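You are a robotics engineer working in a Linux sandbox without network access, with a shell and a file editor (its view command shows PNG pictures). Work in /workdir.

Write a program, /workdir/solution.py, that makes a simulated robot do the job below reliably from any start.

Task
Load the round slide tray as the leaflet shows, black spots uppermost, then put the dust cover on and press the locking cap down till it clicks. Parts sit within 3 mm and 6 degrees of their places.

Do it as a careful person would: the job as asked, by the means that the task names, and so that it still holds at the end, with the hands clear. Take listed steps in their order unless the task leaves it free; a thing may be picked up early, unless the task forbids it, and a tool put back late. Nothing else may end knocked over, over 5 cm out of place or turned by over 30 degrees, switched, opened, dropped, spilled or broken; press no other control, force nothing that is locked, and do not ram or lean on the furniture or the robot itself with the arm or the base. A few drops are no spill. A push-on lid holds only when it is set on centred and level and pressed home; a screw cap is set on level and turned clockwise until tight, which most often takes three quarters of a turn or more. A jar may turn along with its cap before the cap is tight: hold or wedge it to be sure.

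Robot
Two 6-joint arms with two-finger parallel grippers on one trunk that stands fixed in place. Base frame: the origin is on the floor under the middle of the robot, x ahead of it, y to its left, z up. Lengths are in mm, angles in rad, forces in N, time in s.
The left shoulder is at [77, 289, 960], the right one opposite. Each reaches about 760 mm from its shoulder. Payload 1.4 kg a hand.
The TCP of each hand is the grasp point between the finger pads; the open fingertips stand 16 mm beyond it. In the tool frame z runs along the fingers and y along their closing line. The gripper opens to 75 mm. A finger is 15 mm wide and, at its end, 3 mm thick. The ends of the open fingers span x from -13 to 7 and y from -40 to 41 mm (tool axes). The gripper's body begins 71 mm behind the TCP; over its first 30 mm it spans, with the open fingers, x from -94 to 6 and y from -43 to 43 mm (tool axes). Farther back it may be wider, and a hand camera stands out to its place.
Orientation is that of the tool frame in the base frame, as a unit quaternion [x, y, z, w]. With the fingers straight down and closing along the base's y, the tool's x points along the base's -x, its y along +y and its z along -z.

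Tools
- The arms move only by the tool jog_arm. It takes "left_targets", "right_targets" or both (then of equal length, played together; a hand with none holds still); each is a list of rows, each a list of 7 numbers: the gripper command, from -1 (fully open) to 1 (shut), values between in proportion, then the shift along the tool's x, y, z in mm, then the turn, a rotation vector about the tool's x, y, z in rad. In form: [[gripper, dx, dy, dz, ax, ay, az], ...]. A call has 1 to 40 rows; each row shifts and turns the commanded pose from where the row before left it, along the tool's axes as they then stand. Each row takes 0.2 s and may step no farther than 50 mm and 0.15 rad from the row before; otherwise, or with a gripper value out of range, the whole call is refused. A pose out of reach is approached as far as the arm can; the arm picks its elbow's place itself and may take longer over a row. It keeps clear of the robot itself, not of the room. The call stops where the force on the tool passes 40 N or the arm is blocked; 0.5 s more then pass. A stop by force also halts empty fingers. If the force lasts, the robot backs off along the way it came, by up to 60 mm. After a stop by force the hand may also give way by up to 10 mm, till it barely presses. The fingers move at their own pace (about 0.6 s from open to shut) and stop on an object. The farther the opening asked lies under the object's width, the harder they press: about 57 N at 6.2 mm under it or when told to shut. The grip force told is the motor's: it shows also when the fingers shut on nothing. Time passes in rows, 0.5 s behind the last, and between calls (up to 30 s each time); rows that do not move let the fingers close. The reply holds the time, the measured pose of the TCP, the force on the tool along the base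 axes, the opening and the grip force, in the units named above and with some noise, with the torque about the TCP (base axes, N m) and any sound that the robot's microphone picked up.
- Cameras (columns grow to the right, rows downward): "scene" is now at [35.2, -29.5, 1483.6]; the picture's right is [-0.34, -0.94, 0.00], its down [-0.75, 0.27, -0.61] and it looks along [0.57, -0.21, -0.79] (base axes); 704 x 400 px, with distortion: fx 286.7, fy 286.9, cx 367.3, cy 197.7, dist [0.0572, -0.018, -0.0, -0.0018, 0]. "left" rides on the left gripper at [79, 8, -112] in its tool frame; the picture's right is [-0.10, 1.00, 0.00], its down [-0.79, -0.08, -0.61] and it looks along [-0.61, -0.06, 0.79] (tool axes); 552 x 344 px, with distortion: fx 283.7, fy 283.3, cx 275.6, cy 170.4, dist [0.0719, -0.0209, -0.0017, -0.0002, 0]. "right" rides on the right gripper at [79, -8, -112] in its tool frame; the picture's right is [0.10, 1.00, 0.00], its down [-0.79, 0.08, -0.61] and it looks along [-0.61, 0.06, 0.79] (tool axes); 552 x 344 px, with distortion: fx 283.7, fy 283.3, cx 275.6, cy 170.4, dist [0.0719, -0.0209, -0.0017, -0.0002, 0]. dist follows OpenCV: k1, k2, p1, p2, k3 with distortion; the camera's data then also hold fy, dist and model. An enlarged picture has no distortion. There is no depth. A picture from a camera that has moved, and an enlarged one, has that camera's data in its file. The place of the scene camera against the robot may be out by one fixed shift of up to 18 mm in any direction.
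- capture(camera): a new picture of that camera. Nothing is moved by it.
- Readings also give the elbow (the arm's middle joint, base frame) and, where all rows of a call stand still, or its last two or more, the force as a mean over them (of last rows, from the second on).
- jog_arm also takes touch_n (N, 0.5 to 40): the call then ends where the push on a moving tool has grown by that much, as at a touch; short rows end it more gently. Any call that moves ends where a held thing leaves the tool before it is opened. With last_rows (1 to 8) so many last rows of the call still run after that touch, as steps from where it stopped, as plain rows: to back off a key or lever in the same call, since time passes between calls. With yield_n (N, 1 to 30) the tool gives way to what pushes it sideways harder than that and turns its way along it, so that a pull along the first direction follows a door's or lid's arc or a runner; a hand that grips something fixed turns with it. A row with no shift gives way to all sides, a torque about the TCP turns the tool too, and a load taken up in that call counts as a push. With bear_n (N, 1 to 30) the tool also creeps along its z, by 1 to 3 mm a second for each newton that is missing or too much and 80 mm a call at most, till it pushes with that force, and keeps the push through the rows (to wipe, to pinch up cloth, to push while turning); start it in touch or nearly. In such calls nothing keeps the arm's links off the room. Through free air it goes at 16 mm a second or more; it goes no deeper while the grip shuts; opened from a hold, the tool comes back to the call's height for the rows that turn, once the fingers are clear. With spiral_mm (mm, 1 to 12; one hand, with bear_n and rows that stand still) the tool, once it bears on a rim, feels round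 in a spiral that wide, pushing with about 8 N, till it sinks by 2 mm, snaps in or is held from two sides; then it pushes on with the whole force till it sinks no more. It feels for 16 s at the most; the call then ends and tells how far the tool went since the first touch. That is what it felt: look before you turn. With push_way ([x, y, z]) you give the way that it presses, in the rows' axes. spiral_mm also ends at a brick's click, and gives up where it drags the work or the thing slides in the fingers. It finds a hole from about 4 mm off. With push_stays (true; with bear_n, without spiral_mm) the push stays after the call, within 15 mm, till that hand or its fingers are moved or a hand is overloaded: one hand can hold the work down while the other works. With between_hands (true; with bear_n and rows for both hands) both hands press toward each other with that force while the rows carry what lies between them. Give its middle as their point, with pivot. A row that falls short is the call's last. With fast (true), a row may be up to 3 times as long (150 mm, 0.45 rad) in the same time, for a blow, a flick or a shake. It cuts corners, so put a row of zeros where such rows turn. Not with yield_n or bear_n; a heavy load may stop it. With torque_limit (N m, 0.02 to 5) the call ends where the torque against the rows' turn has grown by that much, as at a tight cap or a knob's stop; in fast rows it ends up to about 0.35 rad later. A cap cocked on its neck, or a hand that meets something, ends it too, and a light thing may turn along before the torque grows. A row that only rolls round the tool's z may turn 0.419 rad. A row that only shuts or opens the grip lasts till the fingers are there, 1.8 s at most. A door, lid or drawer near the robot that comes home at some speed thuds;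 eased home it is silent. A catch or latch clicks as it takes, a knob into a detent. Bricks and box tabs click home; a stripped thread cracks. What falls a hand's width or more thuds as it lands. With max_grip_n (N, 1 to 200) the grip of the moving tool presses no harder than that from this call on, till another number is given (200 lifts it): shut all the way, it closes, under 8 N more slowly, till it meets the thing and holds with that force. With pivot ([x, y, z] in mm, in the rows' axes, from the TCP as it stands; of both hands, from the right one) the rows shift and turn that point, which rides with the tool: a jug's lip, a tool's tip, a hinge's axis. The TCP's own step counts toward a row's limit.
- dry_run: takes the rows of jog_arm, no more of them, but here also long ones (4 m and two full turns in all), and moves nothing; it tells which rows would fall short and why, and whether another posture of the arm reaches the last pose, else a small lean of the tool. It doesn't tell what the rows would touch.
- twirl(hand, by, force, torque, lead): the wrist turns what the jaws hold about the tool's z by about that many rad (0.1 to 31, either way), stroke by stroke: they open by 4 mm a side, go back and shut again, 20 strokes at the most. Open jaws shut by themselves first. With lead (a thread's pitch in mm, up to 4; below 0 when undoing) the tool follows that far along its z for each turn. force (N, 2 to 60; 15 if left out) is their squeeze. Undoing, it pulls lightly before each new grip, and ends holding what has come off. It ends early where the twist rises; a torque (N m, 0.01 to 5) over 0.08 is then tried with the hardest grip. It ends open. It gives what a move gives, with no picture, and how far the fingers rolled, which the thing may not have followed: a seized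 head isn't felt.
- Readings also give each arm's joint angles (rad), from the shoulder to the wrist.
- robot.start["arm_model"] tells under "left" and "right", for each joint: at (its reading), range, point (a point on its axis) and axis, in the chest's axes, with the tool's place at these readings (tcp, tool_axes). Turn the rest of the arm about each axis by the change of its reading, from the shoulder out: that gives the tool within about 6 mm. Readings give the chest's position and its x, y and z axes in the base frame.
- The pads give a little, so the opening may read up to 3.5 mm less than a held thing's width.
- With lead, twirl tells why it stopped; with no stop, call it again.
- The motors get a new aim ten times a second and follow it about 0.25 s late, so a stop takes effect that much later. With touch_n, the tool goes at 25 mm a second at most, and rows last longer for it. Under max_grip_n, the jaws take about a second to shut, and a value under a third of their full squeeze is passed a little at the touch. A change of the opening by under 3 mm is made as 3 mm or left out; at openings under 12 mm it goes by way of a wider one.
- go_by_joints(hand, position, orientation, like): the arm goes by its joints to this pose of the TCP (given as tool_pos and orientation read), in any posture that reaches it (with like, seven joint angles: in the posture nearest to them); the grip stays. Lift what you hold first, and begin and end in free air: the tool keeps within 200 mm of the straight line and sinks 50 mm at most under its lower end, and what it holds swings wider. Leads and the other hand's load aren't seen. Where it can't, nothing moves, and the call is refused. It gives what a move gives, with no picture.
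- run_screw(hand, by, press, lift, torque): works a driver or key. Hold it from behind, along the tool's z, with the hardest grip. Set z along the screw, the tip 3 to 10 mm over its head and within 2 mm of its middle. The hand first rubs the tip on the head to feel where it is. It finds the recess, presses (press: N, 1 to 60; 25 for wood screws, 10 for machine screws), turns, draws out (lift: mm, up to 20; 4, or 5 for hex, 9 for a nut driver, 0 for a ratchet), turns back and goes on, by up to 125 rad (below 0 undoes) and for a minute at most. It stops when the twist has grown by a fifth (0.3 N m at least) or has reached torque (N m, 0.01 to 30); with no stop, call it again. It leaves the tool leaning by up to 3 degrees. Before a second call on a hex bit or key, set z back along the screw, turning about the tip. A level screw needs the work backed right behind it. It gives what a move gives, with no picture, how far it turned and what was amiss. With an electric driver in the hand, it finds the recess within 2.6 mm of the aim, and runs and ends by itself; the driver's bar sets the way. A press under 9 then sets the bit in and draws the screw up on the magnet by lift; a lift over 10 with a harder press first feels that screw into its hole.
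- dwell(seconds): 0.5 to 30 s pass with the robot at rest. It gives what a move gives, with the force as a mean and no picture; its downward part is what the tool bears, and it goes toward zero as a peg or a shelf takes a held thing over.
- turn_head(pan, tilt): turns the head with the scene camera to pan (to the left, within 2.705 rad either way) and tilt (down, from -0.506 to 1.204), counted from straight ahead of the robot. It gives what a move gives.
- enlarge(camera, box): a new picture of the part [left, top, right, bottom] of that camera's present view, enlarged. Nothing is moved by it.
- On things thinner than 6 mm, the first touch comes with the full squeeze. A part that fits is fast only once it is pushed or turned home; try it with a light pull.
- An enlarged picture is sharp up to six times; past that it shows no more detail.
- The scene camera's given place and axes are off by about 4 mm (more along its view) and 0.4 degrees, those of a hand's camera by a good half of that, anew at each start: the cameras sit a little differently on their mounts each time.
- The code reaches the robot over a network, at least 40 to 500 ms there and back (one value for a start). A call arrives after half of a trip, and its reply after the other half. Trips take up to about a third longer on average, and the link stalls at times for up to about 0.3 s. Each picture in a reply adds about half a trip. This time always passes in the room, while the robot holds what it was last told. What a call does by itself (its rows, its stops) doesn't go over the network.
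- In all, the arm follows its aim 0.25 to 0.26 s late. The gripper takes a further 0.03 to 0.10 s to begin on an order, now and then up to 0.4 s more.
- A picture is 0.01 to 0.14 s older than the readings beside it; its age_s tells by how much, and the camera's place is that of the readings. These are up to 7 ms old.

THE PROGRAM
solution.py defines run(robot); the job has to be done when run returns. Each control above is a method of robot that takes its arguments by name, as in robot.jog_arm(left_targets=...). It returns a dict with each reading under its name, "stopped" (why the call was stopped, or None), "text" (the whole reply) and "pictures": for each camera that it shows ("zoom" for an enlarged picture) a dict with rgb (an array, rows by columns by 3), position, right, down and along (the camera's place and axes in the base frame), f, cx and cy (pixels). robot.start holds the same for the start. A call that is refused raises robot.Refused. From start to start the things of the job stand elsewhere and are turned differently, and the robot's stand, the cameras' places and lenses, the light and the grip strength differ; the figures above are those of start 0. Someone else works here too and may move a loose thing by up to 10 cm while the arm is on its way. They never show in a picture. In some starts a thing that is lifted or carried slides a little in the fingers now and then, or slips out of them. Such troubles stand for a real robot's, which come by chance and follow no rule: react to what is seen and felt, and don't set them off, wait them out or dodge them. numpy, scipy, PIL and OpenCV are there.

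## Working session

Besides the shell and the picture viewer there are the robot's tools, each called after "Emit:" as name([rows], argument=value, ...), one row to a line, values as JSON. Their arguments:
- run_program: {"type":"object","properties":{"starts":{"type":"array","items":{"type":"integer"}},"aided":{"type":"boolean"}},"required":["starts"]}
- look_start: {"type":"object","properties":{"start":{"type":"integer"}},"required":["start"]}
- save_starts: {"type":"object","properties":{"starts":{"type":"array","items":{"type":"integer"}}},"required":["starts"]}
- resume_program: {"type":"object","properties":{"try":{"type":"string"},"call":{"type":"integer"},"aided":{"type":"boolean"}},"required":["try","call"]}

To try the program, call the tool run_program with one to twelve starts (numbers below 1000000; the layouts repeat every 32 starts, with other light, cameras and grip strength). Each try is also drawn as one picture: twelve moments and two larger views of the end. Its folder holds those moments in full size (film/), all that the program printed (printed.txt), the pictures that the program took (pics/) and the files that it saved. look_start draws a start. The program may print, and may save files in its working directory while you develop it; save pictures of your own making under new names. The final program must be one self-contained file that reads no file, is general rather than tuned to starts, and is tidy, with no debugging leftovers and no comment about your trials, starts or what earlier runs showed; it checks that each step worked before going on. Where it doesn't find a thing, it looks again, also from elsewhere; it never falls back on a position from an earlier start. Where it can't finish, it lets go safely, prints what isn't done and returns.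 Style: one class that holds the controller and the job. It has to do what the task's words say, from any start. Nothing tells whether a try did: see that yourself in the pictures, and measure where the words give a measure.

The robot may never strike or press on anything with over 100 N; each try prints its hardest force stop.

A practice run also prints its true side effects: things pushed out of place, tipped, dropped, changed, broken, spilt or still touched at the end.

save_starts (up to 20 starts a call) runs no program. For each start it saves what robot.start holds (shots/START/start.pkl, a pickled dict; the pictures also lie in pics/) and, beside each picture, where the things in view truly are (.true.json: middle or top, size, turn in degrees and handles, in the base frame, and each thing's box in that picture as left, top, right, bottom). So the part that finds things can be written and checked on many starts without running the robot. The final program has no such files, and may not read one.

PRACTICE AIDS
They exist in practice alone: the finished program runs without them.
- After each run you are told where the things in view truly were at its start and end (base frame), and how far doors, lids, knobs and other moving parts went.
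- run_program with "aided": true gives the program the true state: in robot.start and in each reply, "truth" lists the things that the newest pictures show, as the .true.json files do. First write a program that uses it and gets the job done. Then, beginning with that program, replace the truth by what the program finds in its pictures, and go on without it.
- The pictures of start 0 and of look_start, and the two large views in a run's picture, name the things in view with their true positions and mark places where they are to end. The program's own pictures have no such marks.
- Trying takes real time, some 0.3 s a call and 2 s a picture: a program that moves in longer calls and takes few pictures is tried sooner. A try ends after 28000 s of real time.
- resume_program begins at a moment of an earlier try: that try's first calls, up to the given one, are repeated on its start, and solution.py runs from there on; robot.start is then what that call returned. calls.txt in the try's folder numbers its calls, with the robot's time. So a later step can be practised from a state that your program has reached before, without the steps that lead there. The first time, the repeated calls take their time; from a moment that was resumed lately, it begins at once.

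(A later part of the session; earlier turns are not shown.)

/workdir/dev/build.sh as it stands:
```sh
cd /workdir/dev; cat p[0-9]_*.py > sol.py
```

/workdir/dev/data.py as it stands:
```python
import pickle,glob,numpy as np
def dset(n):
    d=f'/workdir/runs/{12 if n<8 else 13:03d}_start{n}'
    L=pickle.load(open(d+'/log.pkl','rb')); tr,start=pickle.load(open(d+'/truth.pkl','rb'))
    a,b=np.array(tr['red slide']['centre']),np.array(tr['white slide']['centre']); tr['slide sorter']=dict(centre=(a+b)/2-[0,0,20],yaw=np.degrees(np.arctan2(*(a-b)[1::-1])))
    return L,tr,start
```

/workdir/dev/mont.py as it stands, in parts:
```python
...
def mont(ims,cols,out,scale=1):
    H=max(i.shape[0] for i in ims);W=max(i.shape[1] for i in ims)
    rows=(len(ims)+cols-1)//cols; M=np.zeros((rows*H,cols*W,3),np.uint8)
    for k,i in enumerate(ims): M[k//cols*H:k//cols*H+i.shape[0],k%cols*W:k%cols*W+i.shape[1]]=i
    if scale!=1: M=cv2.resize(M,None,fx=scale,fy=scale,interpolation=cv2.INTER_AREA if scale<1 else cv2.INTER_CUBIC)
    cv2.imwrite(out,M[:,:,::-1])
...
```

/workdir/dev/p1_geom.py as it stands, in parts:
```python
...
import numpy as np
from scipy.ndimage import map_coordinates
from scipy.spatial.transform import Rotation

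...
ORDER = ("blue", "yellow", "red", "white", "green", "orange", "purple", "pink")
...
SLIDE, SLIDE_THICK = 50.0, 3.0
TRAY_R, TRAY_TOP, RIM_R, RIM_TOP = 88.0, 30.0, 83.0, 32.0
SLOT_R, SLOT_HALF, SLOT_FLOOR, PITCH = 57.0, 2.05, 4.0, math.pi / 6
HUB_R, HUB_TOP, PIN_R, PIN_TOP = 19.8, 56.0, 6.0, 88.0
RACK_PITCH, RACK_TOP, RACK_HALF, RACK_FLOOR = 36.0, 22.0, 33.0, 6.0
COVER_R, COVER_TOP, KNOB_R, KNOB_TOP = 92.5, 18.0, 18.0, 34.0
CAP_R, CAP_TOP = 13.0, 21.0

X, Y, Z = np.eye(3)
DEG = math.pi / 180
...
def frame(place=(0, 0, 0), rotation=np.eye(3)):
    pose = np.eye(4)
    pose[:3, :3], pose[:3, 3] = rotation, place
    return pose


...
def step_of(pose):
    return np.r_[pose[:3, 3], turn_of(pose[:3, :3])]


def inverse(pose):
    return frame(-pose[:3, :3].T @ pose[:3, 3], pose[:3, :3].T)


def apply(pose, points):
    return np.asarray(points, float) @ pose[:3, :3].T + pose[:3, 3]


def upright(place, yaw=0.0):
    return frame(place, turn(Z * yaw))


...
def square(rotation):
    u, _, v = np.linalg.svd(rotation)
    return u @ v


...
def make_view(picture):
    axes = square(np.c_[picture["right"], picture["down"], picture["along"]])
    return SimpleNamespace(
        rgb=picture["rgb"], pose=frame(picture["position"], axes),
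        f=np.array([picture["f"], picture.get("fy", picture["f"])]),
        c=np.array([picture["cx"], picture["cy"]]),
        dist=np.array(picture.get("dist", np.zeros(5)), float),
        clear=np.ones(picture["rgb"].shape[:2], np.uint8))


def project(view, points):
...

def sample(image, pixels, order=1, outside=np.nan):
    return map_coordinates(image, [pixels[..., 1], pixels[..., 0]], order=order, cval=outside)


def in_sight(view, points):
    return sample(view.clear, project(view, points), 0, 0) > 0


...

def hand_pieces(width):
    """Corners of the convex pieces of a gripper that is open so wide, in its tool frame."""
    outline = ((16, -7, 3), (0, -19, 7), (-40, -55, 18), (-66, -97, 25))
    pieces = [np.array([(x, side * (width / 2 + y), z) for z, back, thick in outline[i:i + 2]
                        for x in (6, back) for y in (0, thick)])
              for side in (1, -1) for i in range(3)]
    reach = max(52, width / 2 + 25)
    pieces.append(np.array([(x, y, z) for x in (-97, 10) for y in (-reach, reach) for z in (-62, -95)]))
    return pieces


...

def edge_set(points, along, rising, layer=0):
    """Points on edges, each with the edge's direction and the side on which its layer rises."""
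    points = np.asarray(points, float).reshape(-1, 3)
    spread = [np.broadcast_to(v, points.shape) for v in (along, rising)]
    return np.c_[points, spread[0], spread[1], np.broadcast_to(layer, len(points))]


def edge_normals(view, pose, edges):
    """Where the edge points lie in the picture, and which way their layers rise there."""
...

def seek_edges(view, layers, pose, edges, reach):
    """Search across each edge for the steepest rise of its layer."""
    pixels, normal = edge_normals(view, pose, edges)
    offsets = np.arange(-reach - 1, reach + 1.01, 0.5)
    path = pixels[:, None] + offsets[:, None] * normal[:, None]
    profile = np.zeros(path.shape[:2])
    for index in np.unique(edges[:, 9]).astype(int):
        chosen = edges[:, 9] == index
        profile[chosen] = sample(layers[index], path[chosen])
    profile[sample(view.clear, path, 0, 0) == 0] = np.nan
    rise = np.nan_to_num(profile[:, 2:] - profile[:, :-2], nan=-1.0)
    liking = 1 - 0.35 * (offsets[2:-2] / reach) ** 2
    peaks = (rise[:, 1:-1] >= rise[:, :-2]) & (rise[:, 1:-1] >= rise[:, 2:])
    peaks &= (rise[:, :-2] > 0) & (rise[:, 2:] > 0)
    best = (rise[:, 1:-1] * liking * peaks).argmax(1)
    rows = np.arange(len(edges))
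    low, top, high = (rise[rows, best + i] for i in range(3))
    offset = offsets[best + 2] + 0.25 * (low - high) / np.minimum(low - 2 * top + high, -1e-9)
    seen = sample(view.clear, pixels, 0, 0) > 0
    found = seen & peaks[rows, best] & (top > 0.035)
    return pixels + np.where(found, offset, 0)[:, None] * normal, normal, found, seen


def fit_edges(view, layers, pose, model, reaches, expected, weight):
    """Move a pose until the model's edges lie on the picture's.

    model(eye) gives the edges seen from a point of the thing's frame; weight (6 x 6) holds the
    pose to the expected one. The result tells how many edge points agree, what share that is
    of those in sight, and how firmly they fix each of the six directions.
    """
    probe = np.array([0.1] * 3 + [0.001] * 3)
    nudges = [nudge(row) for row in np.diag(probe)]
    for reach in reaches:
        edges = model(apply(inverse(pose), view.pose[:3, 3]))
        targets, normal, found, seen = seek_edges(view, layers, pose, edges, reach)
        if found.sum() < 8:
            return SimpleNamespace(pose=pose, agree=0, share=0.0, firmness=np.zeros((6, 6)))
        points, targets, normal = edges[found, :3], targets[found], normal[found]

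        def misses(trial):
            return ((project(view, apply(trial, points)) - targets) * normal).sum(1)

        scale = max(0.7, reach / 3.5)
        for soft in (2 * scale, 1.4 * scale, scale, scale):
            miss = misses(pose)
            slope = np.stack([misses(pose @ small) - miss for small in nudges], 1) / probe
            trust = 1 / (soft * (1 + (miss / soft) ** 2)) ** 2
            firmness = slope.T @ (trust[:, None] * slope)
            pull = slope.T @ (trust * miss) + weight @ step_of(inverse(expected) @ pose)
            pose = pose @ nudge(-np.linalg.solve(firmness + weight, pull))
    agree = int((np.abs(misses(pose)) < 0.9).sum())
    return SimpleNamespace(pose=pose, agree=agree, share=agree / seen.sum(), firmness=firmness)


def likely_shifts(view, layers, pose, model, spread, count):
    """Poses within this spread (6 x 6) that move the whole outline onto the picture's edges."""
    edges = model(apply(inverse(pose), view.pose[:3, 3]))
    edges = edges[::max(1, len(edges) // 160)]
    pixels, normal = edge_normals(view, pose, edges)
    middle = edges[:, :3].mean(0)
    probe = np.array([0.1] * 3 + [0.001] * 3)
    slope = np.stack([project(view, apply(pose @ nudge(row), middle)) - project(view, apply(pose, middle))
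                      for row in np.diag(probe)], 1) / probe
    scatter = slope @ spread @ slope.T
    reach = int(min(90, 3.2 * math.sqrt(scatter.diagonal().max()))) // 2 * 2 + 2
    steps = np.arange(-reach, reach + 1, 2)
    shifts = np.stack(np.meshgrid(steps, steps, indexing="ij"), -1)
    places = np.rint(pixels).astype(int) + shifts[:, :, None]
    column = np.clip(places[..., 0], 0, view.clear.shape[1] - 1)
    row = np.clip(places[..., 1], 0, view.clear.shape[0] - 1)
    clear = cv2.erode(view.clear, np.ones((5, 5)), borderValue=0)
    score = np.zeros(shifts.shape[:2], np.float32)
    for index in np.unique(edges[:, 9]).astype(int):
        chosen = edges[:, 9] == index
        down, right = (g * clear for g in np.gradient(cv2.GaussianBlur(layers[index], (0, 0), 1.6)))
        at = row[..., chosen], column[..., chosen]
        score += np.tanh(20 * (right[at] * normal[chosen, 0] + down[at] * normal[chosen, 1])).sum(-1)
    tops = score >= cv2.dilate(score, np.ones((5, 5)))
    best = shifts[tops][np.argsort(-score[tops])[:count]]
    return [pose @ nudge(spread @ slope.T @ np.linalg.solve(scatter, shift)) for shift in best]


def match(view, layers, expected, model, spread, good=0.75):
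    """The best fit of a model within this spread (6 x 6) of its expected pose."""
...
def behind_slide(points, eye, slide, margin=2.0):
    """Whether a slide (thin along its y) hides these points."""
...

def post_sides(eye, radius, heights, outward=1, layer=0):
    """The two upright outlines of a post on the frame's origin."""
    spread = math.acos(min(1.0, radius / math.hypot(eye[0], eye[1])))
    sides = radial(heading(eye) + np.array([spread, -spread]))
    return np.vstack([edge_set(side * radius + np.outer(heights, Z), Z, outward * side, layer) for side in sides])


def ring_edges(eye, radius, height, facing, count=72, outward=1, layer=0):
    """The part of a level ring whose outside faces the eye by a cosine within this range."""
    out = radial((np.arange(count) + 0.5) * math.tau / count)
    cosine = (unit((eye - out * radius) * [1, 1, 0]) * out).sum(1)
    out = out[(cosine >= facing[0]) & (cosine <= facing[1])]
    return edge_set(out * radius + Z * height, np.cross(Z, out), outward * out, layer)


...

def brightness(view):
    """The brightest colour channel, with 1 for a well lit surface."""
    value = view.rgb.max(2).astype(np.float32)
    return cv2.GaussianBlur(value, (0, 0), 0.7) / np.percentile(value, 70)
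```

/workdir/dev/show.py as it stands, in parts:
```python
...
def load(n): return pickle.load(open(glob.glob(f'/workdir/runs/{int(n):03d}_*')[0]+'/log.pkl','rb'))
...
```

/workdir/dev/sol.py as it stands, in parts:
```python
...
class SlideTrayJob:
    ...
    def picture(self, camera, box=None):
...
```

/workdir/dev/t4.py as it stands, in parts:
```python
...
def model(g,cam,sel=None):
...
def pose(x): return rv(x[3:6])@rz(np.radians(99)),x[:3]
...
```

```bash
cd /workdir/dev; cat > p2_models.py <<'E'


# ---------------------------------------------------------------- slides, rack, cover and cap

TINTS = {"blue": (25, 70, 170), "yellow": (215, 180, 35), "red": (170, 24, 28), "white": (212, 208, 208),
         "green": (35, 120, 60), "orange": (210, 100, 28), "purple": (95, 42, 140), "pink": (215, 120, 155),
         "wood": (165, 128, 90), "cover": (135, 132, 130)}


def hue(rgb):
    """A colour's shares of red, green and blue; the darkest count as grey."""
    rgb = np.asarray(rgb, np.float32) + 5
    return rgb / rgb.sum(-1, keepdims=True)


def likeness(rgb, name):
    """1 where a picture has this tint, falling to nearly 0 at the tint of wood or grey."""
    smooth = cv2.GaussianBlur(rgb.astype(np.float32), (0, 0), 0.7)
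    tint = hue(TINTS[name])
    apart = np.linalg.norm(tint - hue(TINTS["wood"]))
    like = np.exp(-np.square(hue(smooth) - tint).sum(-1) / (0.65 * apart) ** 2)
    if name in ("white", "cover"):
        like *= np.clip((smooth.max(-1) - 60) / (160 if name == "white" else 20), 0, 1)
    return like


def slide_edges(eye, layer=0):
    """The outline of a slide, which is thin along its y."""
    half, axes, parts = np.array([SLIDE, SLIDE_THICK, SLIDE]) / 2, np.eye(3), []
    for along in range(3):
        first, second = (along + 1) % 3, (along + 2) % 3
        line = np.outer([-0.6, 0, 0.6] if along == 1 else np.arange(-22.5, 23, 3), axes[along])
        for one, other in ((1, 1), (1, -1), (-1, 1), (-1, -1)):
            shown = one * eye[first] > half[first], other * eye[second] > half[second]
            if shown[0] != shown[1]:
                corner = one * half[first] * axes[first] + other * half[second] * axes[second]
                inward = -other * axes[second] if shown[0] else -one * axes[first]
                parts.append(edge_set(line + corner, axes[along], inward, layer))
    return np.vstack(parts)


def moved(pose, edges):
    return np.c_[apply(pose, edges[:, :3]), edges[:, 3:6] @ pose[:3, :3].T, edges[:, 6:9] @ pose[:3, :3].T, edges[:, 9]]


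def berth(index):
    """Where a slide stands in the rack's frame, whose y runs along the row."""
    return frame([0, (index - 3.5) * RACK_PITCH, RACK_FLOOR + SLIDE / 2])


def in_rack(points, eye):
    """Whether the rack's blocks hide these points of its frame."""
    rise = np.maximum(RACK_TOP - points[:, 2], 0) / np.maximum(eye[2] - points[:, 2], 1.0)
    return rise > 0


def rack_edges(eye, racked):
    """The rack's slots (layer 0) and the slides that stand in it (layers as in ORDER, from 1)."""
    near = math.copysign(RACK_HALF, eye[0])
    parts = []
    for index in range(8):
        middle = berth(index)[1, 3]
        for side in (1, -1):
            y = middle + side * RACK_GAP / 2
            tops = [-30.0, 30.0] if index in racked.values() else np.arange(-30, 31, 7.5)
            parts.append(edge_set([(x, y, RACK_TOP) for x in tops], X, side * Y))
            if abs(eye[0]) > RACK_HALF + 0.25 * eye[2]:
                parts.append(edge_set([(near, y, z) for z in (10, 14, 18)], Z, side * Y))
    for colour, index in racked.items():
        edges = moved(berth(index), slide_edges(eye - berth(index)[:3, 3], 1 + ORDER.index(colour)))
        parts.append(edges[edges[:, 2] > RACK_TOP + 2][::2])
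    edges = np.vstack(parts)
    hidden = np.zeros(len(edges), bool)
    for colour, index in racked.items():
        hidden |= behind_slide(edges[:, :3], eye, berth(index), 1.0) & (edges[:, 9] != 1 + ORDER.index(colour))
    return edges[~hidden]


def drum_edges(eye, radius, bottom, top, count):
    """The outline of an upright drum seen from above, with its layer rising inwards."""
    heights = np.linspace(bottom, top, 6)[1:-1]
    return np.vstack([ring_edges(eye, radius, top, (-1, -0.15), count, -1),
                      ring_edges(eye, radius, bottom, (0.15, 1), count, -1), post_sides(eye, radius, heights, -1)])


def cover_edges(eye):
    return drum_edges(eye, COVER_R, 0, COVER_TOP, 96)


def cap_edges(eye):
    return drum_edges(eye, CAP_R, 0, CAP_TOP, 36)
E
sed -i 's/^RACK_PITCH, RACK_TOP, RACK_HALF, RACK_FLOOR = .*/RACK_PITCH, RACK_TOP, RACK_HALF, RACK_FLOOR, RACK_GAP = 36.0, 22.0, 33.0, 6.0, 4.6/; s/SLOT_R, SLOT_HALF, SLOT_FLOOR, PITCH = 57.0, 2.05, 4.0/SLOT_R, SLOT_HALF, SLOT_FLOOR, PITCH = 57.0, 2.05, 6.0/' p1_geom.py; bash build.sh
cat > t8.py <<'E'
from data import *; from sol import *; from show import pic,mont,load
np.set_printoptions(precision=2,suppress=True,linewidth=190)
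RK=dict(zip("white purple yellow green pink blue orange red".split(),range(8)))
o=[]; cols={c:[] for c in ORDER}
def do(e,R0,n,show,racked=RK):
    v=e['view']; layers=[brightness(v)]+[likeness(v.rgb,c) for c in ORDER]; model=lambda eye:rack_edges(eye,racked)
    f=match(v,layers,R0,model,np.diag([12,12,8,.02,.02,.03])**2); d=step_of(inverse(R0)@f.pose)
    ed=model(apply(inverse(f.pose),v.pose[:3,3])); tg,nr,fo,se=seek_edges(v,layers,f.pose,ed,2); px=project(v,apply(f.pose,ed[:,:3])); r=((tg-px)*nr).sum(1)
    print(n,v.camera[0],f.agree,f'{f.share:.2f}',d[:3],d[3:]/DEG,' '.join(f'{(fo&(abs(r)<.9))[ed[:,9]==k].sum()/max(1,se[ed[:,9]==k].sum()):.1f}/{np.median(r[fo&(ed[:,9]==k)]) if (fo&(ed[:,9]==k)).any() else 9:+.1f}' for k in range(9)))
    if f.share>.5:
      for c,i in racked.items():
        eye=apply(inverse(f.pose@berth(i)),v.pose[:3,3]); P=np.array([(x,0,25) for x in(-15,0,15)]+([(x,1.5*np.sign(eye[1]),20) for x in(-15,15)] if abs(eye[1])>.25*np.linalg.norm(eye) else [])); P=apply(f.pose@berth(i),P); P=P[in_sight(v,P)]
        cols[c]+=list(np.stack([sample(v.rgb[...,k].astype(float),project(v,P)) for k in range(3)],1)) if v.camera!='scene' else []
    if show: e['marks']=[px]; o.append(cv2.resize(pic(e,n),(552,344)))
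for n in range(16):
    L,tr,st=dset(n); t=tr['slide sorter']; R0=upright([*t['centre'][:2],740],(t['yaw']-90)*DEG)
    for k,e in enumerate([e for e in L if e['tag']=='slide sorter']): do(e,R0,n,n in(0,10))
L=load(11); t=dset(5)[1]['slide sorter']; R0=upright([*t['centre'][:2],740],(t['yaw']-90)*DEG)
for i in (4,5,9): do(L[i],R0,'r',1)
mont(o,3,'/workdir/pics/a.png')
for c in ORDER:
    a=np.array(cols[c]); h=hue(a); print(c,len(a),np.median(a,0),np.median(h,0),hue(TINTS[c]),np.percentile(np.linalg.norm(h-np.median(h,0),axis=1),[50,90]),np.linalg.norm(np.median(h,0)-hue(TINTS['wood'])))
E
python3 t8.py
```

```text
0 s 166 0.72 [-15.58   2.38   2.33] [-0.32  0.19  0.12] 0.9/-0.1 0.7/+0.3 0.1/-1.5 0.8/+0.6 1.0/-0.0 0.8/+0.5 0.3/-1.4 1.0/+0.1 0.5/-0.7
0 l 81 0.54 [ 2.19 -4.61 -4.79] [-1.08 -0.5  -0.69] 1.0/-0.3 0.2/+0.8 0.8/-0.5 0.5/+0.8 0.0/+9.0 0.3/+1.0 0.4/+1.2 0.8/+0.6 0.4/-0.3
0 l 71 0.59 [ 0.46 -2.82 -4.33] [-0.99 -0.21 -0.47] 0.8/-0.2 0.1/+1.1 1.0/-0.0 0.9/-0.0 0.0/+9.0 0.3/+1.7 0.4/+0.6 0.0/+9.0 0.6/-0.6
1 s 182 0.79 [14.55  3.07 10.07] [ 0.33  0.21 -0.03] 0.9/-0.1 0.8/+0.6 0.1/-1.4 0.8/+0.4 1.0/+0.1 0.9/+0.3 0.2/-1.5 0.9/-0.4 0.9/-0.2
1 l 90 0.59 [ 2.26 -1.74 -2.16] [-1.02 -0.87 -0.3 ] 1.0/-0.2 0.3/+0.3 0.6/-0.7 0.7/+0.3 0.0/+9.0 0.6/+0.5 0.5/+0.5 0.7/+0.6 0.3/-0.9
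1 l 75 0.65 [ 0.26  0.6  -3.99] [-0.49 -0.89 -0.86] 0.9/-0.3 0.2/+1.0 0.9/+0.0 1.0/+0.0 0.0/+9.0 0.5/+0.7 0.7/-0.0 0.0/+9.0 0.4/-0.8
2 s 194 0.83 [-12.23  -9.02  -8.95] [-0.01  0.28  0.64] 1.0/-0.0 0.9/+0.4 0.2/-0.5 0.9/+0.4 1.0/+0.1 0.6/+0.8 0.4/-0.8 0.9/+0.6 1.0/-0.1
2 l 166 0.73 [10.46 -6.75 -4.21] [-0.84  0.23  0.97] 0.9/-0.2 1.0/+0.2 0.2/-1.2 0.6/+0.8 1.0/-0.1 0.7/+0.7 0.5/-0.6 0.6/+0.6 0.6/-0.7
2 l 135 0.68 [10.51 -4.42 -5.55] [-0.69  0.44  0.55] 0.8/-0.2 0.8/+0.4 0.3/-1.1 0.7/+0.4 1.0/+0.0 0.3/+1.1 0.8/+0.0 0.3/+1.3 0.8/-0.4
5 s 176 0.76 [-23.36  -7.86  -4.36] [-0.13  0.35  0.03] 1.0/-0.1 0.8/+0.4 0.2/-1.4 0.9/+0.1 1.0/+0.2 0.5/+1.2 0.4/-0.8 0.5/+0.9 0.9/-0.3
5 l 175 0.75 [ 1.04 -6.39 -4.53] [-0.71 -0.34  0.55] 0.9/-0.0 0.8/+0.7 0.3/-1.1 0.8/+0.2 0.9/+0.1 0.7/+0.2 0.5/+0.1 0.6/+0.4 0.9/-0.2
5 l 167 0.74 [ 1.22 -4.23 -4.63] [-0.56 -0.31  0.27] 0.9/+0.0 0.7/+0.7 0.1/-1.2 0.7/+0.4 0.8/-0.1 0.7/+0.3 0.6/-0.0 0.7/+0.4 0.9/-0.0
6 s 179 0.77 [-6.94 -5.67 -0.41] [-0.12  0.45  0.5 ] 0.9/-0.1 0.8/+0.4 0.1/-1.5 0.8/+0.5 1.0/+0.0 0.8/+0.3 0.5/-0.7 0.9/+0.2 0.6/-0.7
6 l 83 0.55 [ 0.67  2.19 -5.86] [ 0.57 -0.65 -0.8 ] 0.1/-1.1 0.5/+0.8 0.2/-0.8 0.7/-0.0 0.0/+9.0 0.4/+1.0 0.6/-0.1 0.9/+0.2 0.9/-0.2
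6 l 75 0.64 [-0.1   2.61 -4.82] [ 0.36 -0.22 -1.07] 0.0/-1.4 0.4/+0.9 0.8/-0.0 0.8/-0.2 0.0/+9.0 0.5/+0.5 0.7/-0.0 0.0/+9.0 0.8/-0.3
7 s 178 0.77 [-10.27  -0.25   0.9 ] [-0.16  0.38  0.17] 1.0/-0.0 0.9/+0.1 0.1/-1.6 0.8/+0.0 0.9/-0.1 1.0/+0.2 0.3/-1.1 0.8/+0.0 0.8/-0.4
7 l 122 0.64 [-2.37 -1.   -7.42] [-0.75 -0.05 -0.71] 0.9/+0.0 0.4/+0.8 0.2/-1.3 0.4/+0.9 1.0/-0.1 0.5/+1.1 0.4/+1.1 0.7/+0.3 0.7/+0.0
7 l 97 0.66 [-1.47  1.01 -6.  ] [-0.5   0.78 -0.71] 0.9/+0.2 0.2/+1.1 0.7/-0.5 0.0/+1.4 0.0/+9.0 0.3/+1.2 0.4/+1.4 0.8/+0.1 0.8/+0.0
8 s 190 0.82 [-14.42   9.79  -3.09] [-0.39  0.69  0.11] 1.0/-0.0 0.9/+0.4 0.0/-1.3 1.0/+0.2 0.9/-0.1 0.8/+0.4 0.3/-1.2 0.9/-0.2 1.0/-0.3
8 l 123 0.64 [ 0.83 -3.76 -7.93] [-2.61 -0.06 -3.68] 0.7/+0.1 0.3/+1.0 0.3/-1.2 0.7/+0.6 1.0/-0.2 0.5/+1.2 0.8/+0.4 0.9/+0.3 0.7/-0.1
8 l 93 0.62 [-1.93 -1.72 -5.63] [-1.74  1.05 -3.36] 0.9/+0.2 0.2/+1.4 0.7/-0.2 0.2/+1.2 0.0/+9.0 0.5/+1.0 0.4/+1.1 0.5/-0.1 0.7/-0.2
9 s 185 0.80 [ 7.65  8.5  -5.67] [-0.26  0.34 -0.06] 1.0/-0.0 0.9/+0.3 0.2/-1.3 0.9/+0.2 1.0/+0.0 0.5/+0.9 0.5/-0.6 0.7/+0.7 0.9/-0.5
9 l 143 0.62 [ 3.29 -2.66 -7.45] [-1.    0.72  0.1 ] 0.9/-0.3 0.7/+0.6 0.1/+1.2 0.5/+0.8 0.9/-0.4 0.6/-0.2 0.3/+0.4 0.5/+0.5 0.3/-1.0
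9 l 148 0.66 [ 3.65 -1.56 -6.46] [-0.82  0.13  0.07] 0.8/-0.3 0.4/+1.1 0.2/+0.7 0.5/+0.5 1.0/-0.1 0.5/-0.1 0.3/+0.6 0.6/+0.5 0.8/-0.5
10 s 187 0.81 [-16.82  11.15  -5.8 ] [ 0.48  0.41 -0.06] 1.0/-0.0 0.8/+0.2 0.2/-1.1 0.9/+0.1 1.0/-0.1 0.7/+0.7 0.7/-0.6 0.8/+0.2 0.5/-0.8
10 l 153 0.71 [-0.02 -3.38 -6.17] [-1.4   0.22 -0.09] 0.9/-0.0 0.6/+0.4 0.4/-0.9 0.5/+1.1 1.0/-0.3 0.7/+0.6 0.6/+0.4 0.8/+0.0 0.7/-0.5
10 l 132 0.68 [ 0.37 -1.76 -5.28] [-1.26 -0.94 -0.12] 0.9/-0.2 0.6/+0.6 0.5/-0.4 0.7/+0.3 1.0/-0.0 0.5/+0.8 0.2/+0.7 0.8/+0.1 0.6/-0.8
11 s 193 0.83 [  9.03 -15.83  -1.41] [-0.2   0.25  0.53] 1.0/-0.0 0.9/+0.3 0.2/-1.2 0.8/+0.2 1.0/+0.1 0.8/+0.7 0.6/-0.8 0.8/+0.6 1.0/-0.3
11 l 151 0.67 [ 7.93 -4.68 -5.93] [-0.95  0.57  0.32] 0.8/-0.2 0.7/+0.5 0.2/+0.4 0.6/+0.5 1.0/-0.2 0.9/+0.7 0.5/+0.7 0.6/+0.6 0.3/-0.9
11 l 121 0.61 [ 7.92 -2.79 -5.75] [-0.71 -0.79  0.4 ] 0.8/-0.2 0.7/+0.7 0.3/+0.7 0.6/+0.1 1.0/-0.1 0.5/+0.9 0.0/+1.6 0.6/+0.5 0.8/-0.7
12 s 183 0.80 [15.88 -0.49  3.77] [-0.47  0.27 -0.43] 1.0/-0.2 0.9/+0.4 0.2/-1.4 1.0/+0.3 1.0/-0.3 0.7/+0.4 0.3/-1.1 0.8/+0.0 0.7/-0.5
12 l 134 0.69 [-7.32 -6.69 -6.78] [-1.39  0.27 -0.5 ] 0.7/+0.1 0.5/+0.4 0.5/-0.8 0.7/+0.4 0.9/-0.1 0.6/+0.7 0.8/+0.1 0.9/+0.4 0.6/-0.3
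12 l 102 0.66 [-8.   -3.92 -5.54] [-0.38  0.47 -0.67] 1.0/+0.1 0.6/+0.7 0.7/-0.6 0.1/+1.3 0.0/+9.0 0.6/+0.7 0.3/+1.1 0.5/+0.9 0.7/-0.4
13 s 182 0.79 [-12.68  22.22   2.97] [-0.04  0.49 -0.5 ] 1.0/+0.0 0.8/+0.3 0.0/-1.5 0.9/+0.1 0.9/-0.1 1.0/+0.0 0.3/-1.2 0.9/+0.2 0.7/-0.6
13 l 124 0.66 [ 0.19 -3.44 -5.2 ] [-0.28 -0.29 -0.13] 1.0/+0.0 0.5/+1.0 0.1/-1.7 0.1/+1.0 0.9/-0.4 0.7/+0.6 0.3/+1.0 0.7/+0.1 0.8/-0.5
13 l 98 0.64 [ 2.04 -1.8  -3.97] [-0.77 -0.01  0.04] 1.0/-0.0 0.3/+1.3 0.6/-0.8 0.9/+0.8 0.0/+9.0 0.0/+1.4 0.1/+1.0 0.9/+0.4 0.8/-0.1
14 s 178 0.74 [15.32 -5.2   1.01] [-0.02 -0.06  0.13] 1.0/-0.0 0.7/+0.5 0.3/-0.8 0.8/+0.6 1.0/-0.0 0.5/+1.2 0.6/-0.5 0.6/+0.7 0.6/-0.8
14 l 129 0.59 [ 9.41  1.63 -4.94] [ 0.51 -0.76  1.17] 0.8/-0.2 0.7/+0.0 0.2/+0.3 0.5/+0.9 1.0/-0.2 0.3/+0.9 0.6/-0.2 0.6/+0.5 0.2/-1.0
14 l 127 0.66 [ 6.05  2.44 -2.29] [ 0.64 -1.31  0.88] 0.9/-0.3 0.8/+0.2 0.3/+0.7 0.7/+0.4 1.0/-0.2 0.3/+1.0 0.7/+0.3 0.5/+0.8 0.5/-1.0
15 s 139 0.72 [-7.6  -3.31 -2.14] [-0.58 -0.24  0.3 ] 1.0/-0.1 0.8/+0.7 0.2/+0.6 0.9/+0.3 1.0/-0.0 0.5/+0.8 0.3/-1.1 0.8/+0.5 0.8/-0.5
15 l 123 0.64 [ 3.12 -2.86 -6.41] [-0.32  0.07 -0.15] 1.0/+0.1 0.8/+0.5 0.2/+0.2 0.7/+0.3 0.7/-0.2 0.2/+1.3 0.5/-0.9 0.1/+1.2 0.8/-0.4
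15 l 107 0.66 [ 2.57 -1.37 -4.63] [-0.34  0.42 -0.43] 1.0/-0.0 0.6/+0.1 0.5/-0.4 0.7/+0.1 1.0/-0.1 0.2/+1.6 0.6/+0.0 0.3/+1.2 0.8/+0.0
r l 125 0.71 [ 3.22 -4.54 -4.49] [-0.43  0.33  0.4 ] 0.7/+0.1 0.5/+0.8 0.5/-0.9 0.6/+0.4 0.9/-0.2 0.8/+0.5 0.8/+0.1 0.8/+0.4 0.9/-0.1
r l 85 0.75 [ 3.24 -3.99 -3.83] [-0.26  0.04  0.46] 0.0/+9.0 0.6/+0.8 0.7/+0.1 1.0/-0.0 0.7/-0.2 0.5/+0.5 1.0/+0.0 0.8/-0.0 0.8/-0.0
r l 88 0.71 [ 2.7  -5.38 -5.26] [-0.1  -0.65  0.21] 0.9/-0.0 0.0/+9.0 0.4/+0.4 0.0/+9.0 0.7/+0.2 0.6/+0.3 0.0/+9.0 0.8/+0.2 0.9/-0.1
blue 126 [ 41.01  68.35 129.2 ] [0.18 0.28 0.54] [0.11 0.27 0.62] [0.04 0.1 ] 0.39492437
yellow 129 [209.37 180.7   57.92] [0.47 0.4  0.13] [0.49 0.42 0.09] [0.03 0.1 ] 0.12791555
red 111 [110.92  22.98  16.12] [0.7  0.16 0.13] [0.74 0.12 0.14] [0.05 0.12] 0.3431444
white 77 [228.11 218.25 216.02] [0.34 0.33 0.33] [0.34 0.33 0.33] [0.01 0.03] 0.12735197
green 133 [ 52.98 105.39  59.44] [0.26 0.47 0.27] [0.17 0.54 0.28] [0.03 0.08] 0.21638705
orange 125 [169.52  90.44  39.14] [0.57 0.3  0.13] [0.61 0.3  0.09] [0.06 0.13] 0.17876336
purple 98 [ 88.89  53.42 127.87] [0.33 0.2  0.46] [0.34 0.16 0.5 ] [0.03 0.06] 0.27389815
pink 128 [206.71 142.1  158.09] [0.41 0.28 0.31] [0.44 0.25 0.32] [0.03 0.09] 0.089518815
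```

View /workdir/pics/a.png

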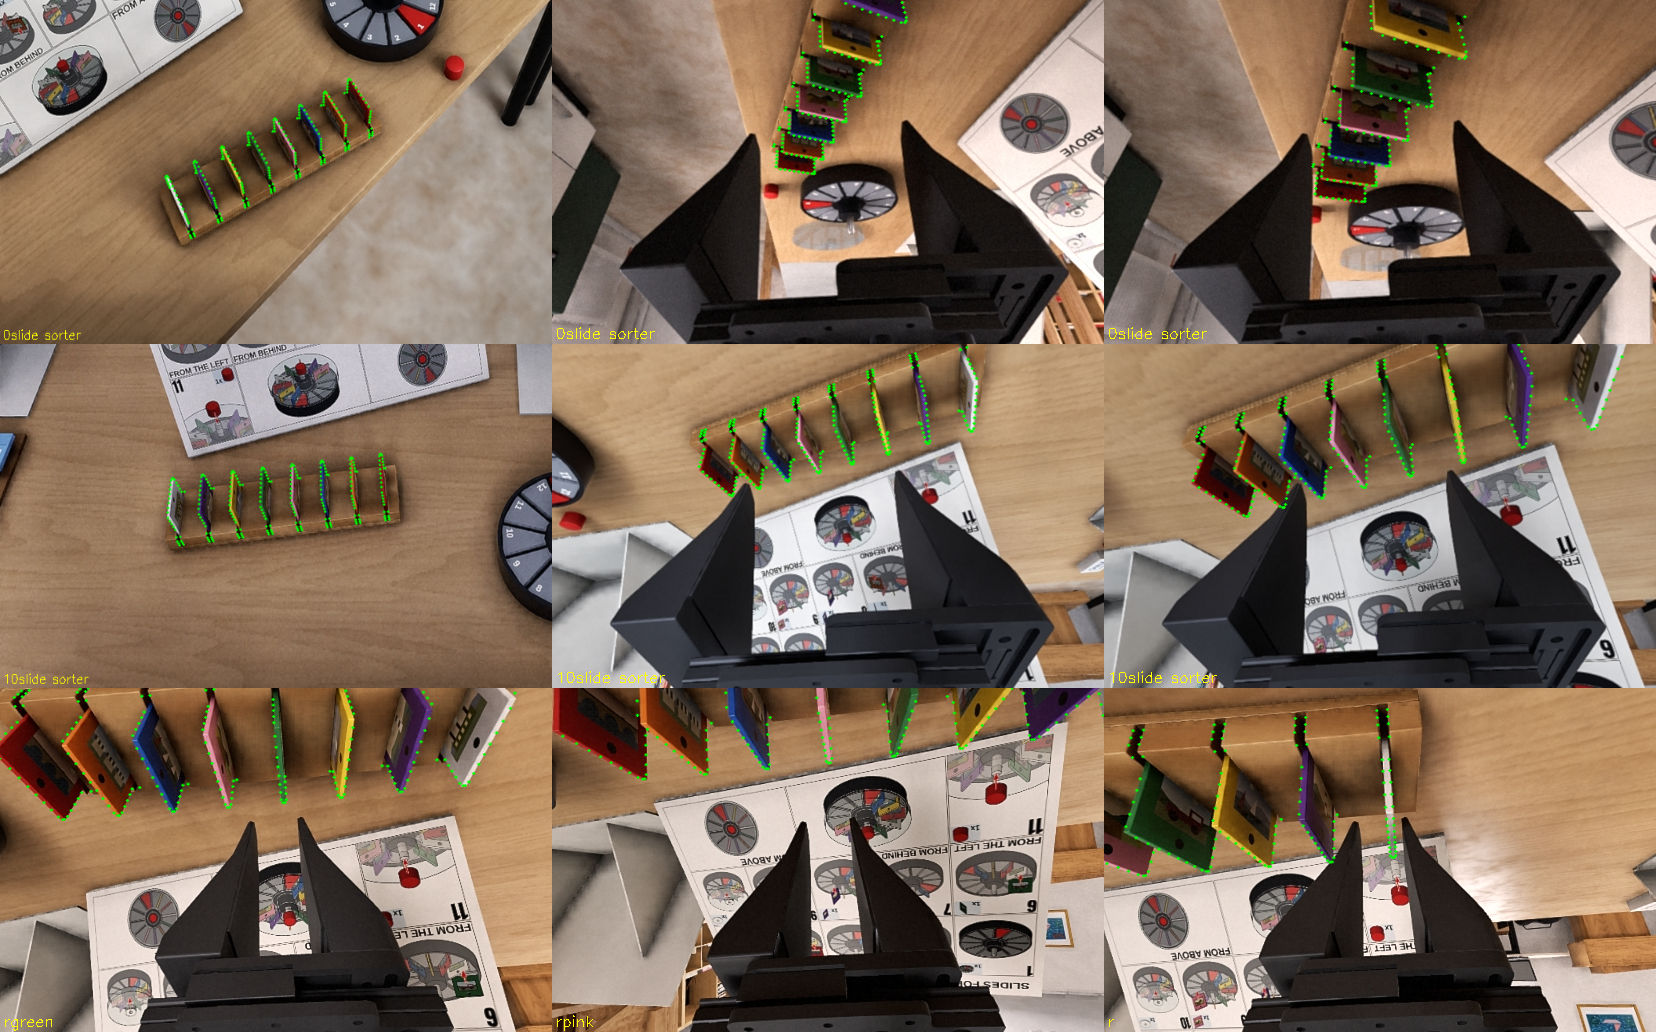

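```bash
cd /workdir/dev; cp sol.py sol_v1.py; python3 - <<'E'
s=open('p1_geom.py').read()
s=s.replace("from scipy.ndimage import map_coordinates\n","from scipy.optimize import linear_sum_assignment\n")
s=s.replace('''X, Y, Z = np.eye(3)''','''# The tints that edges are sought by; an edge's layer is its tint's number here, 0 is brightness.
TINTS = {"bright": None, "blue": (36, 66, 142), "yellow": (209, 180, 50), "red": (130, 23, 20),
         "white": (220, 215, 215), "green": (46, 110, 58), "orange": (180, 92, 34), "purple": (88, 48, 132),
         "pink": (208, 134, 157), "clear": (135, 132, 130), "wood": (165, 128, 90)}
LAYERS = list(TINTS)

X, Y, Z = np.eye(3)''')
s=s.replace('''        clear=np.ones(picture["rgb"].shape[:2], np.uint8))''','''        smooth=cv2.GaussianBlur(picture["rgb"].astype(np.float32), (0, 0), 0.7),
        clear=np.ones(picture["rgb"].shape[:2], np.uint8), layers={})


def hue(rgb):
    """A colour's shares of red, green and blue; the darkest count as grey."""
    rgb = np.asarray(rgb, np.float32) + 5
    return rgb / rgb.sum(-1, keepdims=True)


def layer(view, name):
    """A picture's brightness (1 if well lit), or its likeness to a tint (near 0 for the table's wood)."""
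    if name not in view.layers:
        value = view.smooth.max(2)
        if name == "bright":
            view.layers[name] = value / np.percentile(value, 70)
        else:
            tint = hue(TINTS[name])
            apart = max(0.11, np.linalg.norm(tint - hue(TINTS["wood"])))
            lit = (value - 50) / {"white": 150, "clear": 30}[name] if name in ("white", "clear") else 1
            like = np.exp(-np.square(hue(view.smooth) - tint).sum(2) / (0.7 * apart) ** 2) * np.clip(lit, 0, 1)
            view.layers[name] = like.astype(np.float32)
    return view.layers[name]''')
a=s.index('def sample('); b=s.index('def hand_pieces')
s=s[:a]+'''def sample(image, pixels, method=cv2.INTER_LINEAR):
    """The picture's values at these pixels; 0 outside of it."""
    pixels = np.asarray(pixels, np.float32)
    if not pixels.size:
        return np.zeros(pixels.shape[:-1] + image.shape[2:], image.dtype)
    rows = pixels.reshape(len(pixels), -1, 2)
    return cv2.remap(image, rows, None, method).reshape(pixels.shape[:-1] + image.shape[2:])


def in_sight(view, points):
    return sample(view.clear, project(view, points), cv2.INTER_NEAREST) > 0


'''+s[b:]
a=s.index('def seek_edges('); b=s.index('def fit_edges')
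s=s[:a]+'''def seek_edges(view, pose, edges, reach):
    """Search across each edge for the sharpest step at which its layer rises."""
    pixels, normal = edge_normals(view, pose, edges)
    offsets = np.arange(-reach - 1, reach + 1.01, 0.5)
    path = pixels[:, None] + offsets[:, None] * normal[:, None]
    rise, gate = np.zeros((2, len(edges), len(offsets) - 2))
    for index in np.unique(edges[:, 9]).astype(int):
        chosen, image = edges[:, 9] == index, layer(view, LAYERS[index])
        if index == 0:
            profile = sample(image, path[chosen])
            rise[chosen], gate[chosen] = profile[:, 2:] - profile[:, :-2], 1
        else:
            profile, inner, step = sample(view.smooth, path[chosen]) / 220, path[chosen, 1:-1], normal[chosen, None]
            rise[chosen] = np.linalg.norm(profile[:, 2:] - profile[:, :-2], axis=2)
            gate[chosen] = np.clip(2.5 * (sample(image, inner + 1.6 * step) - sample(image, inner - 2.2 * step)), 0, 1)
    clear = sample(view.clear, path, cv2.INTER_NEAREST) > 0
    rise[~(clear[:, 2:] & clear[:, :-2])] = -1
    peaks = (rise[:, 1:-1] >= np.maximum(rise[:, :-2], rise[:, 2:])) & (np.minimum(rise[:, :-2], rise[:, 2:]) > 0)
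    merit = peaks * rise[:, 1:-1] * gate[:, 1:-1]
    rows, best = np.arange(len(edges)), (merit * (1 - 0.35 * (offsets[2:-2] / reach) ** 2)).argmax(1)
    low, top, high = (rise[rows, best + i] for i in range(3))
    offset = offsets[best + 2] + 0.25 * (low - high) / np.minimum(low - 2 * top + high, -1e-9)
    seen = clear[:, len(offsets) // 2]
    found = seen & (merit[rows, best] > np.where(edges[:, 9] == 0, 0.035, 0.012))
    return pixels + np.where(found, offset, 0)[:, None] * normal, normal, found, seen


'''+s[b:]
s=s.replace('view, layers, ','view, ').replace('cv2.GaussianBlur(layers[index], (0, 0), 1.6)','cv2.GaussianBlur(layer(view, LAYERS[index]), (0, 0), 1.6)')
s=s.replace('def edge_set(points, along, rising, layer=0):','def edge_set(points, along, rising, tint="bright"):').replace('np.broadcast_to(layer, len(points))','np.full(len(points), LAYERS.index(tint))')
s=s.replace('outward=1, layer=0','outward=1, tint="bright"').replace('outward * side, layer)','outward * side, tint)').replace('outward * out, layer)','outward * out, tint)')
s=s.replace('''        if found.sum() < 8:
            return SimpleNamespace(pose=pose, agree=0, share=0.0, firmness=np.zeros((6, 6)))''','''        if found.sum() < 8:
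            return SimpleNamespace(pose=pose, agree=0, share=0.0, seen=seen.sum())''')
s=s.replace('share=agree / seen.sum(), firmness=firmness)','share=agree / seen.sum(), seen=seen.sum(), firmness=firmness)')
s=s[:s.index('\n\ndef brightness')]
open('p1_geom.py','w').write(s)
s=open('p2_models.py').read()
a=s.index('TINTS = '); b=s.index('def slide_edges'); s=s[:a]+s[b:]
a=s.index('def in_rack'); b=s.index('def rack_edges'); s=s[:a]+s[b:]
s=s.replace('def slide_edges(eye, layer=0)','def slide_edges(eye, colour)').replace('inward, layer))','inward, colour))').replace(', 1 + ORDER.index(colour)))',', colour))').replace('!= 1 + ORDER.index(colour))','!= LAYERS.index(colour))')
s=s.replace('''"""The rack's slots (layer 0) and the slides that stand in it (layers as in ORDER, from 1)."""''','''"""The rack's slots and the slides that stand in it."""''')
a=s.index('def drum_edges')
s=s[:a]+'''def drum_edges(eye, radius, bottom, top, count, tint):
    """The outline of an upright drum of this tint."""
    heights = np.linspace(bottom, top, 6)[1:-1]
    far, near = (top, bottom) if eye[2] > top else (bottom, top)
    return np.vstack([ring_edges(eye, radius, far, (-1, -0.15), count, -1, tint),
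                      ring_edges(eye, radius, near, (0.15, 1), count, -1, tint),
                      post_sides(eye, radius, heights, -1, tint)])


def cover_edges(eye):
    return drum_edges(eye, COVER_R, 0, COVER_TOP, 96, "clear")


def cap_edges(eye):
    return drum_edges(eye, CAP_R, 0, CAP_TOP, 36, "red")
'''
open('p2_models.py','w').write(s)
E
bash build.sh
cat >> data.py <<'E'
def up(v):
    import cv2
    v.smooth=cv2.GaussianBlur(v.rgb.astype(np.float32),(0,0),.7); v.layers={}; return v
E
python3 - <<'E'
s=open('/workdir/dev/t8.py').read()
s=s.replace("v=e['view']; layers=[brightness(v)]+[likeness(v.rgb,c) for c in ORDER];","v=up(e['view']);").replace('v,layers,','v,')
s=s.replace("np.stack([sample(v.rgb[...,k].astype(float),project(v,P)) for k in range(3)],1)","sample(v.smooth,project(v,P))").replace('for n in range(16)','for n in (0,2,7,10,13,15)')
s=s[:s.index('for c in ORDER:\n    a=')]
open('/workdir/dev/t8.py','w').write(s)
E
python3 t8.py
```

```text
0 s 214 0.93 [-16.04   2.61   2.93] [-0.    0.51  0.05] 0.9/-0.1 1.0/+0.2 0.9/+0.1 0.8/+0.2 1.0/+0.0 1.0/+0.0 0.9/-0.1 1.0/-0.0 0.9/-0.0
0 l 116 0.77 [ 0.73 -2.63 -6.66] [-0.18 -0.12 -0.81] 0.9/-0.2 0.7/+0.3 0.8/+0.0 0.6/+0.7 0.0/+9.0 0.7/+0.1 0.8/-0.2 1.0/+0.0 0.8/-0.1
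0 l 95 0.77 [ 0.47 -1.77 -4.87] [-0.03 -0.35 -1.02] 0.9/-0.4 0.7/+0.1 0.8/-0.0 0.5/+0.1 0.0/+9.0 0.8/+0.2 0.8/-0.2 0.0/+9.0 0.8/-0.0
2 s 230 0.98 [-12.81  -9.82 -10.2 ] [-0.16  0.24  0.71] 1.0/-0.0 1.0/+0.1 1.0/+0.1 1.0/+0.1 1.0/+0.1 0.8/+0.1 0.9/+0.0 1.0/+0.1 0.9/-0.0
2 l 219 0.96 [10.53 -6.72 -4.07] [-0.7  -0.19  1.01] 0.9/-0.2 1.0/-0.0 0.9/-0.1 1.0/+0.4 1.0/-0.1 1.0/+0.1 0.9/+0.1 1.0/+0.2 1.0/-0.1
2 l 187 0.94 [10.34 -4.34 -5.64] [-0.66 -0.44  0.85] 0.9/-0.2 1.0/+0.3 1.0/-0.1 0.7/+0.3 0.9/+0.0 1.0/+0.2 1.0/+0.1 0.9/+0.4 1.0/-0.0
7 s 222 0.97 [-10.6   -0.09   1.56] [ 0.26 -0.08  0.22] 1.0/+0.0 0.9/+0.0 1.0/+0.1 0.9/+0.0 0.9/+0.1 0.9/+0.1 0.9/+0.0 0.9/+0.1 0.9/+0.0
7 l 172 0.90 [-2.43 -0.9  -7.08] [-0.59 -0.07 -0.67] 0.9/-0.0 0.8/+0.3 1.0/+0.1 0.9/+0.3 1.0/+0.1 0.7/+0.3 0.7/-0.0 1.0/+0.1 1.0/-0.0
7 l 133 0.90 [-1.33  0.99 -6.19] [-0.51 -0.08 -0.97] 0.9/+0.1 0.8/+0.5 1.0/-0.0 0.0/+1.3 0.0/+9.0 1.0/+0.3 0.5/+0.4 0.9/+0.2 1.0/-0.0
10 s 224 0.97 [-16.84  11.05  -6.03] [ 0.34 -0.29  0.16] 1.0/-0.0 0.9/-0.1 0.9/+0.0 1.0/+0.1 1.0/+0.1 1.0/+0.1 0.9/+0.1 1.0/+0.1 0.8/+0.0
10 l 194 0.91 [-0.15 -3.11 -5.66] [-0.93 -0.37 -0.21] 1.0/-0.1 1.0/+0.3 0.9/+0.0 0.7/+0.7 0.9/+0.0 0.9/+0.1 0.8/+0.0 0.9/+0.0 0.8/-0.1
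10 l 178 0.92 [ 0.13 -1.58 -5.08] [-0.94 -0.45 -0.22] 1.0/-0.2 1.0/+0.4 1.0/+0.1 0.6/+0.7 1.0/-0.0 0.9/+0.2 0.7/-0.2 0.9/+0.2 1.0/+0.1
13 s 219 0.95 [-12.99  22.37   3.27] [ 0.23  0.29 -0.68] 1.0/-0.0 0.9/-0.1 1.0/+0.1 0.9/+0.0 0.9/+0.1 0.9/+0.1 0.9/+0.1 0.8/+0.0 0.9/+0.1
13 l 167 0.88 [ 0.23 -3.55 -4.73] [-0.32  0.05 -0.1 ] 1.0/-0.0 0.8/+0.2 1.0/-0.0 0.1/+1.2 1.0/-0.1 0.9/+0.3 0.6/+0.1 0.9/+0.1 0.9/-0.0
13 l 138 0.90 [ 1.77 -1.41 -4.54] [-0.28  0.04 -0.28] 1.0/+0.0 0.9/+0.5 1.0/+0.0 0.0/+1.1 1.0/-0.6 1.0/+0.2 0.7/-0.2 1.0/+0.3 0.9/-0.1
15 s 174 0.91 [-7.26 -2.65 -1.33] [-0.43 -0.05  0.1 ] 1.0/-0.2 0.8/+0.0 0.9/-0.0 0.9/-0.0 1.0/-0.0 0.8/-0.0 0.8/+0.0 0.8/+0.1 1.0/-0.0
15 l 167 0.88 [ 3.5  -2.47 -5.31] [-0.25  0.07 -0.22] 1.0/-0.0 1.0/+0.1 0.9/-0.0 0.9/+0.2 1.0/-0.1 0.5/+0.4 0.9/+0.1 0.3/+1.0 0.9/+0.1
15 l 153 0.94 [ 2.54 -1.55 -5.  ] [-0.3  -0.26 -0.33] 1.0/-0.1 1.0/+0.1 0.9/+0.1 0.9/+0.5 1.0/-0.3 0.9/+0.4 0.9/+0.1 0.6/+0.7 1.0/+0.0
r l 157 0.87 [ 2.89 -4.42 -4.44] [-0.35 -0.27  0.3 ] 0.8/-0.0 1.0/+0.2 0.9/+0.3 0.6/+0.2 0.8/-0.0 1.0/+0.1 0.9/+0.1 1.0/+0.2 0.8/+0.1
r l 100 0.86 [ 2.86 -4.07 -3.56] [-0.25 -0.06  0.46] 0.0/+9.0 0.9/+0.1 0.9/+0.1 1.0/+0.0 1.0/-0.3 0.9/+0.1 0.8/+0.1 1.0/-0.0 0.8/+0.1
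r l 102 0.83 [ 2.66 -5.26 -4.81] [-0.03 -0.25  0.07] 0.9/-0.1 0.0/+9.0 1.0/+0.0 0.0/+9.0 0.7/+0.1 0.8/+0.3 0.0/+9.0 0.9/+0.1 0.6/-0.3
```

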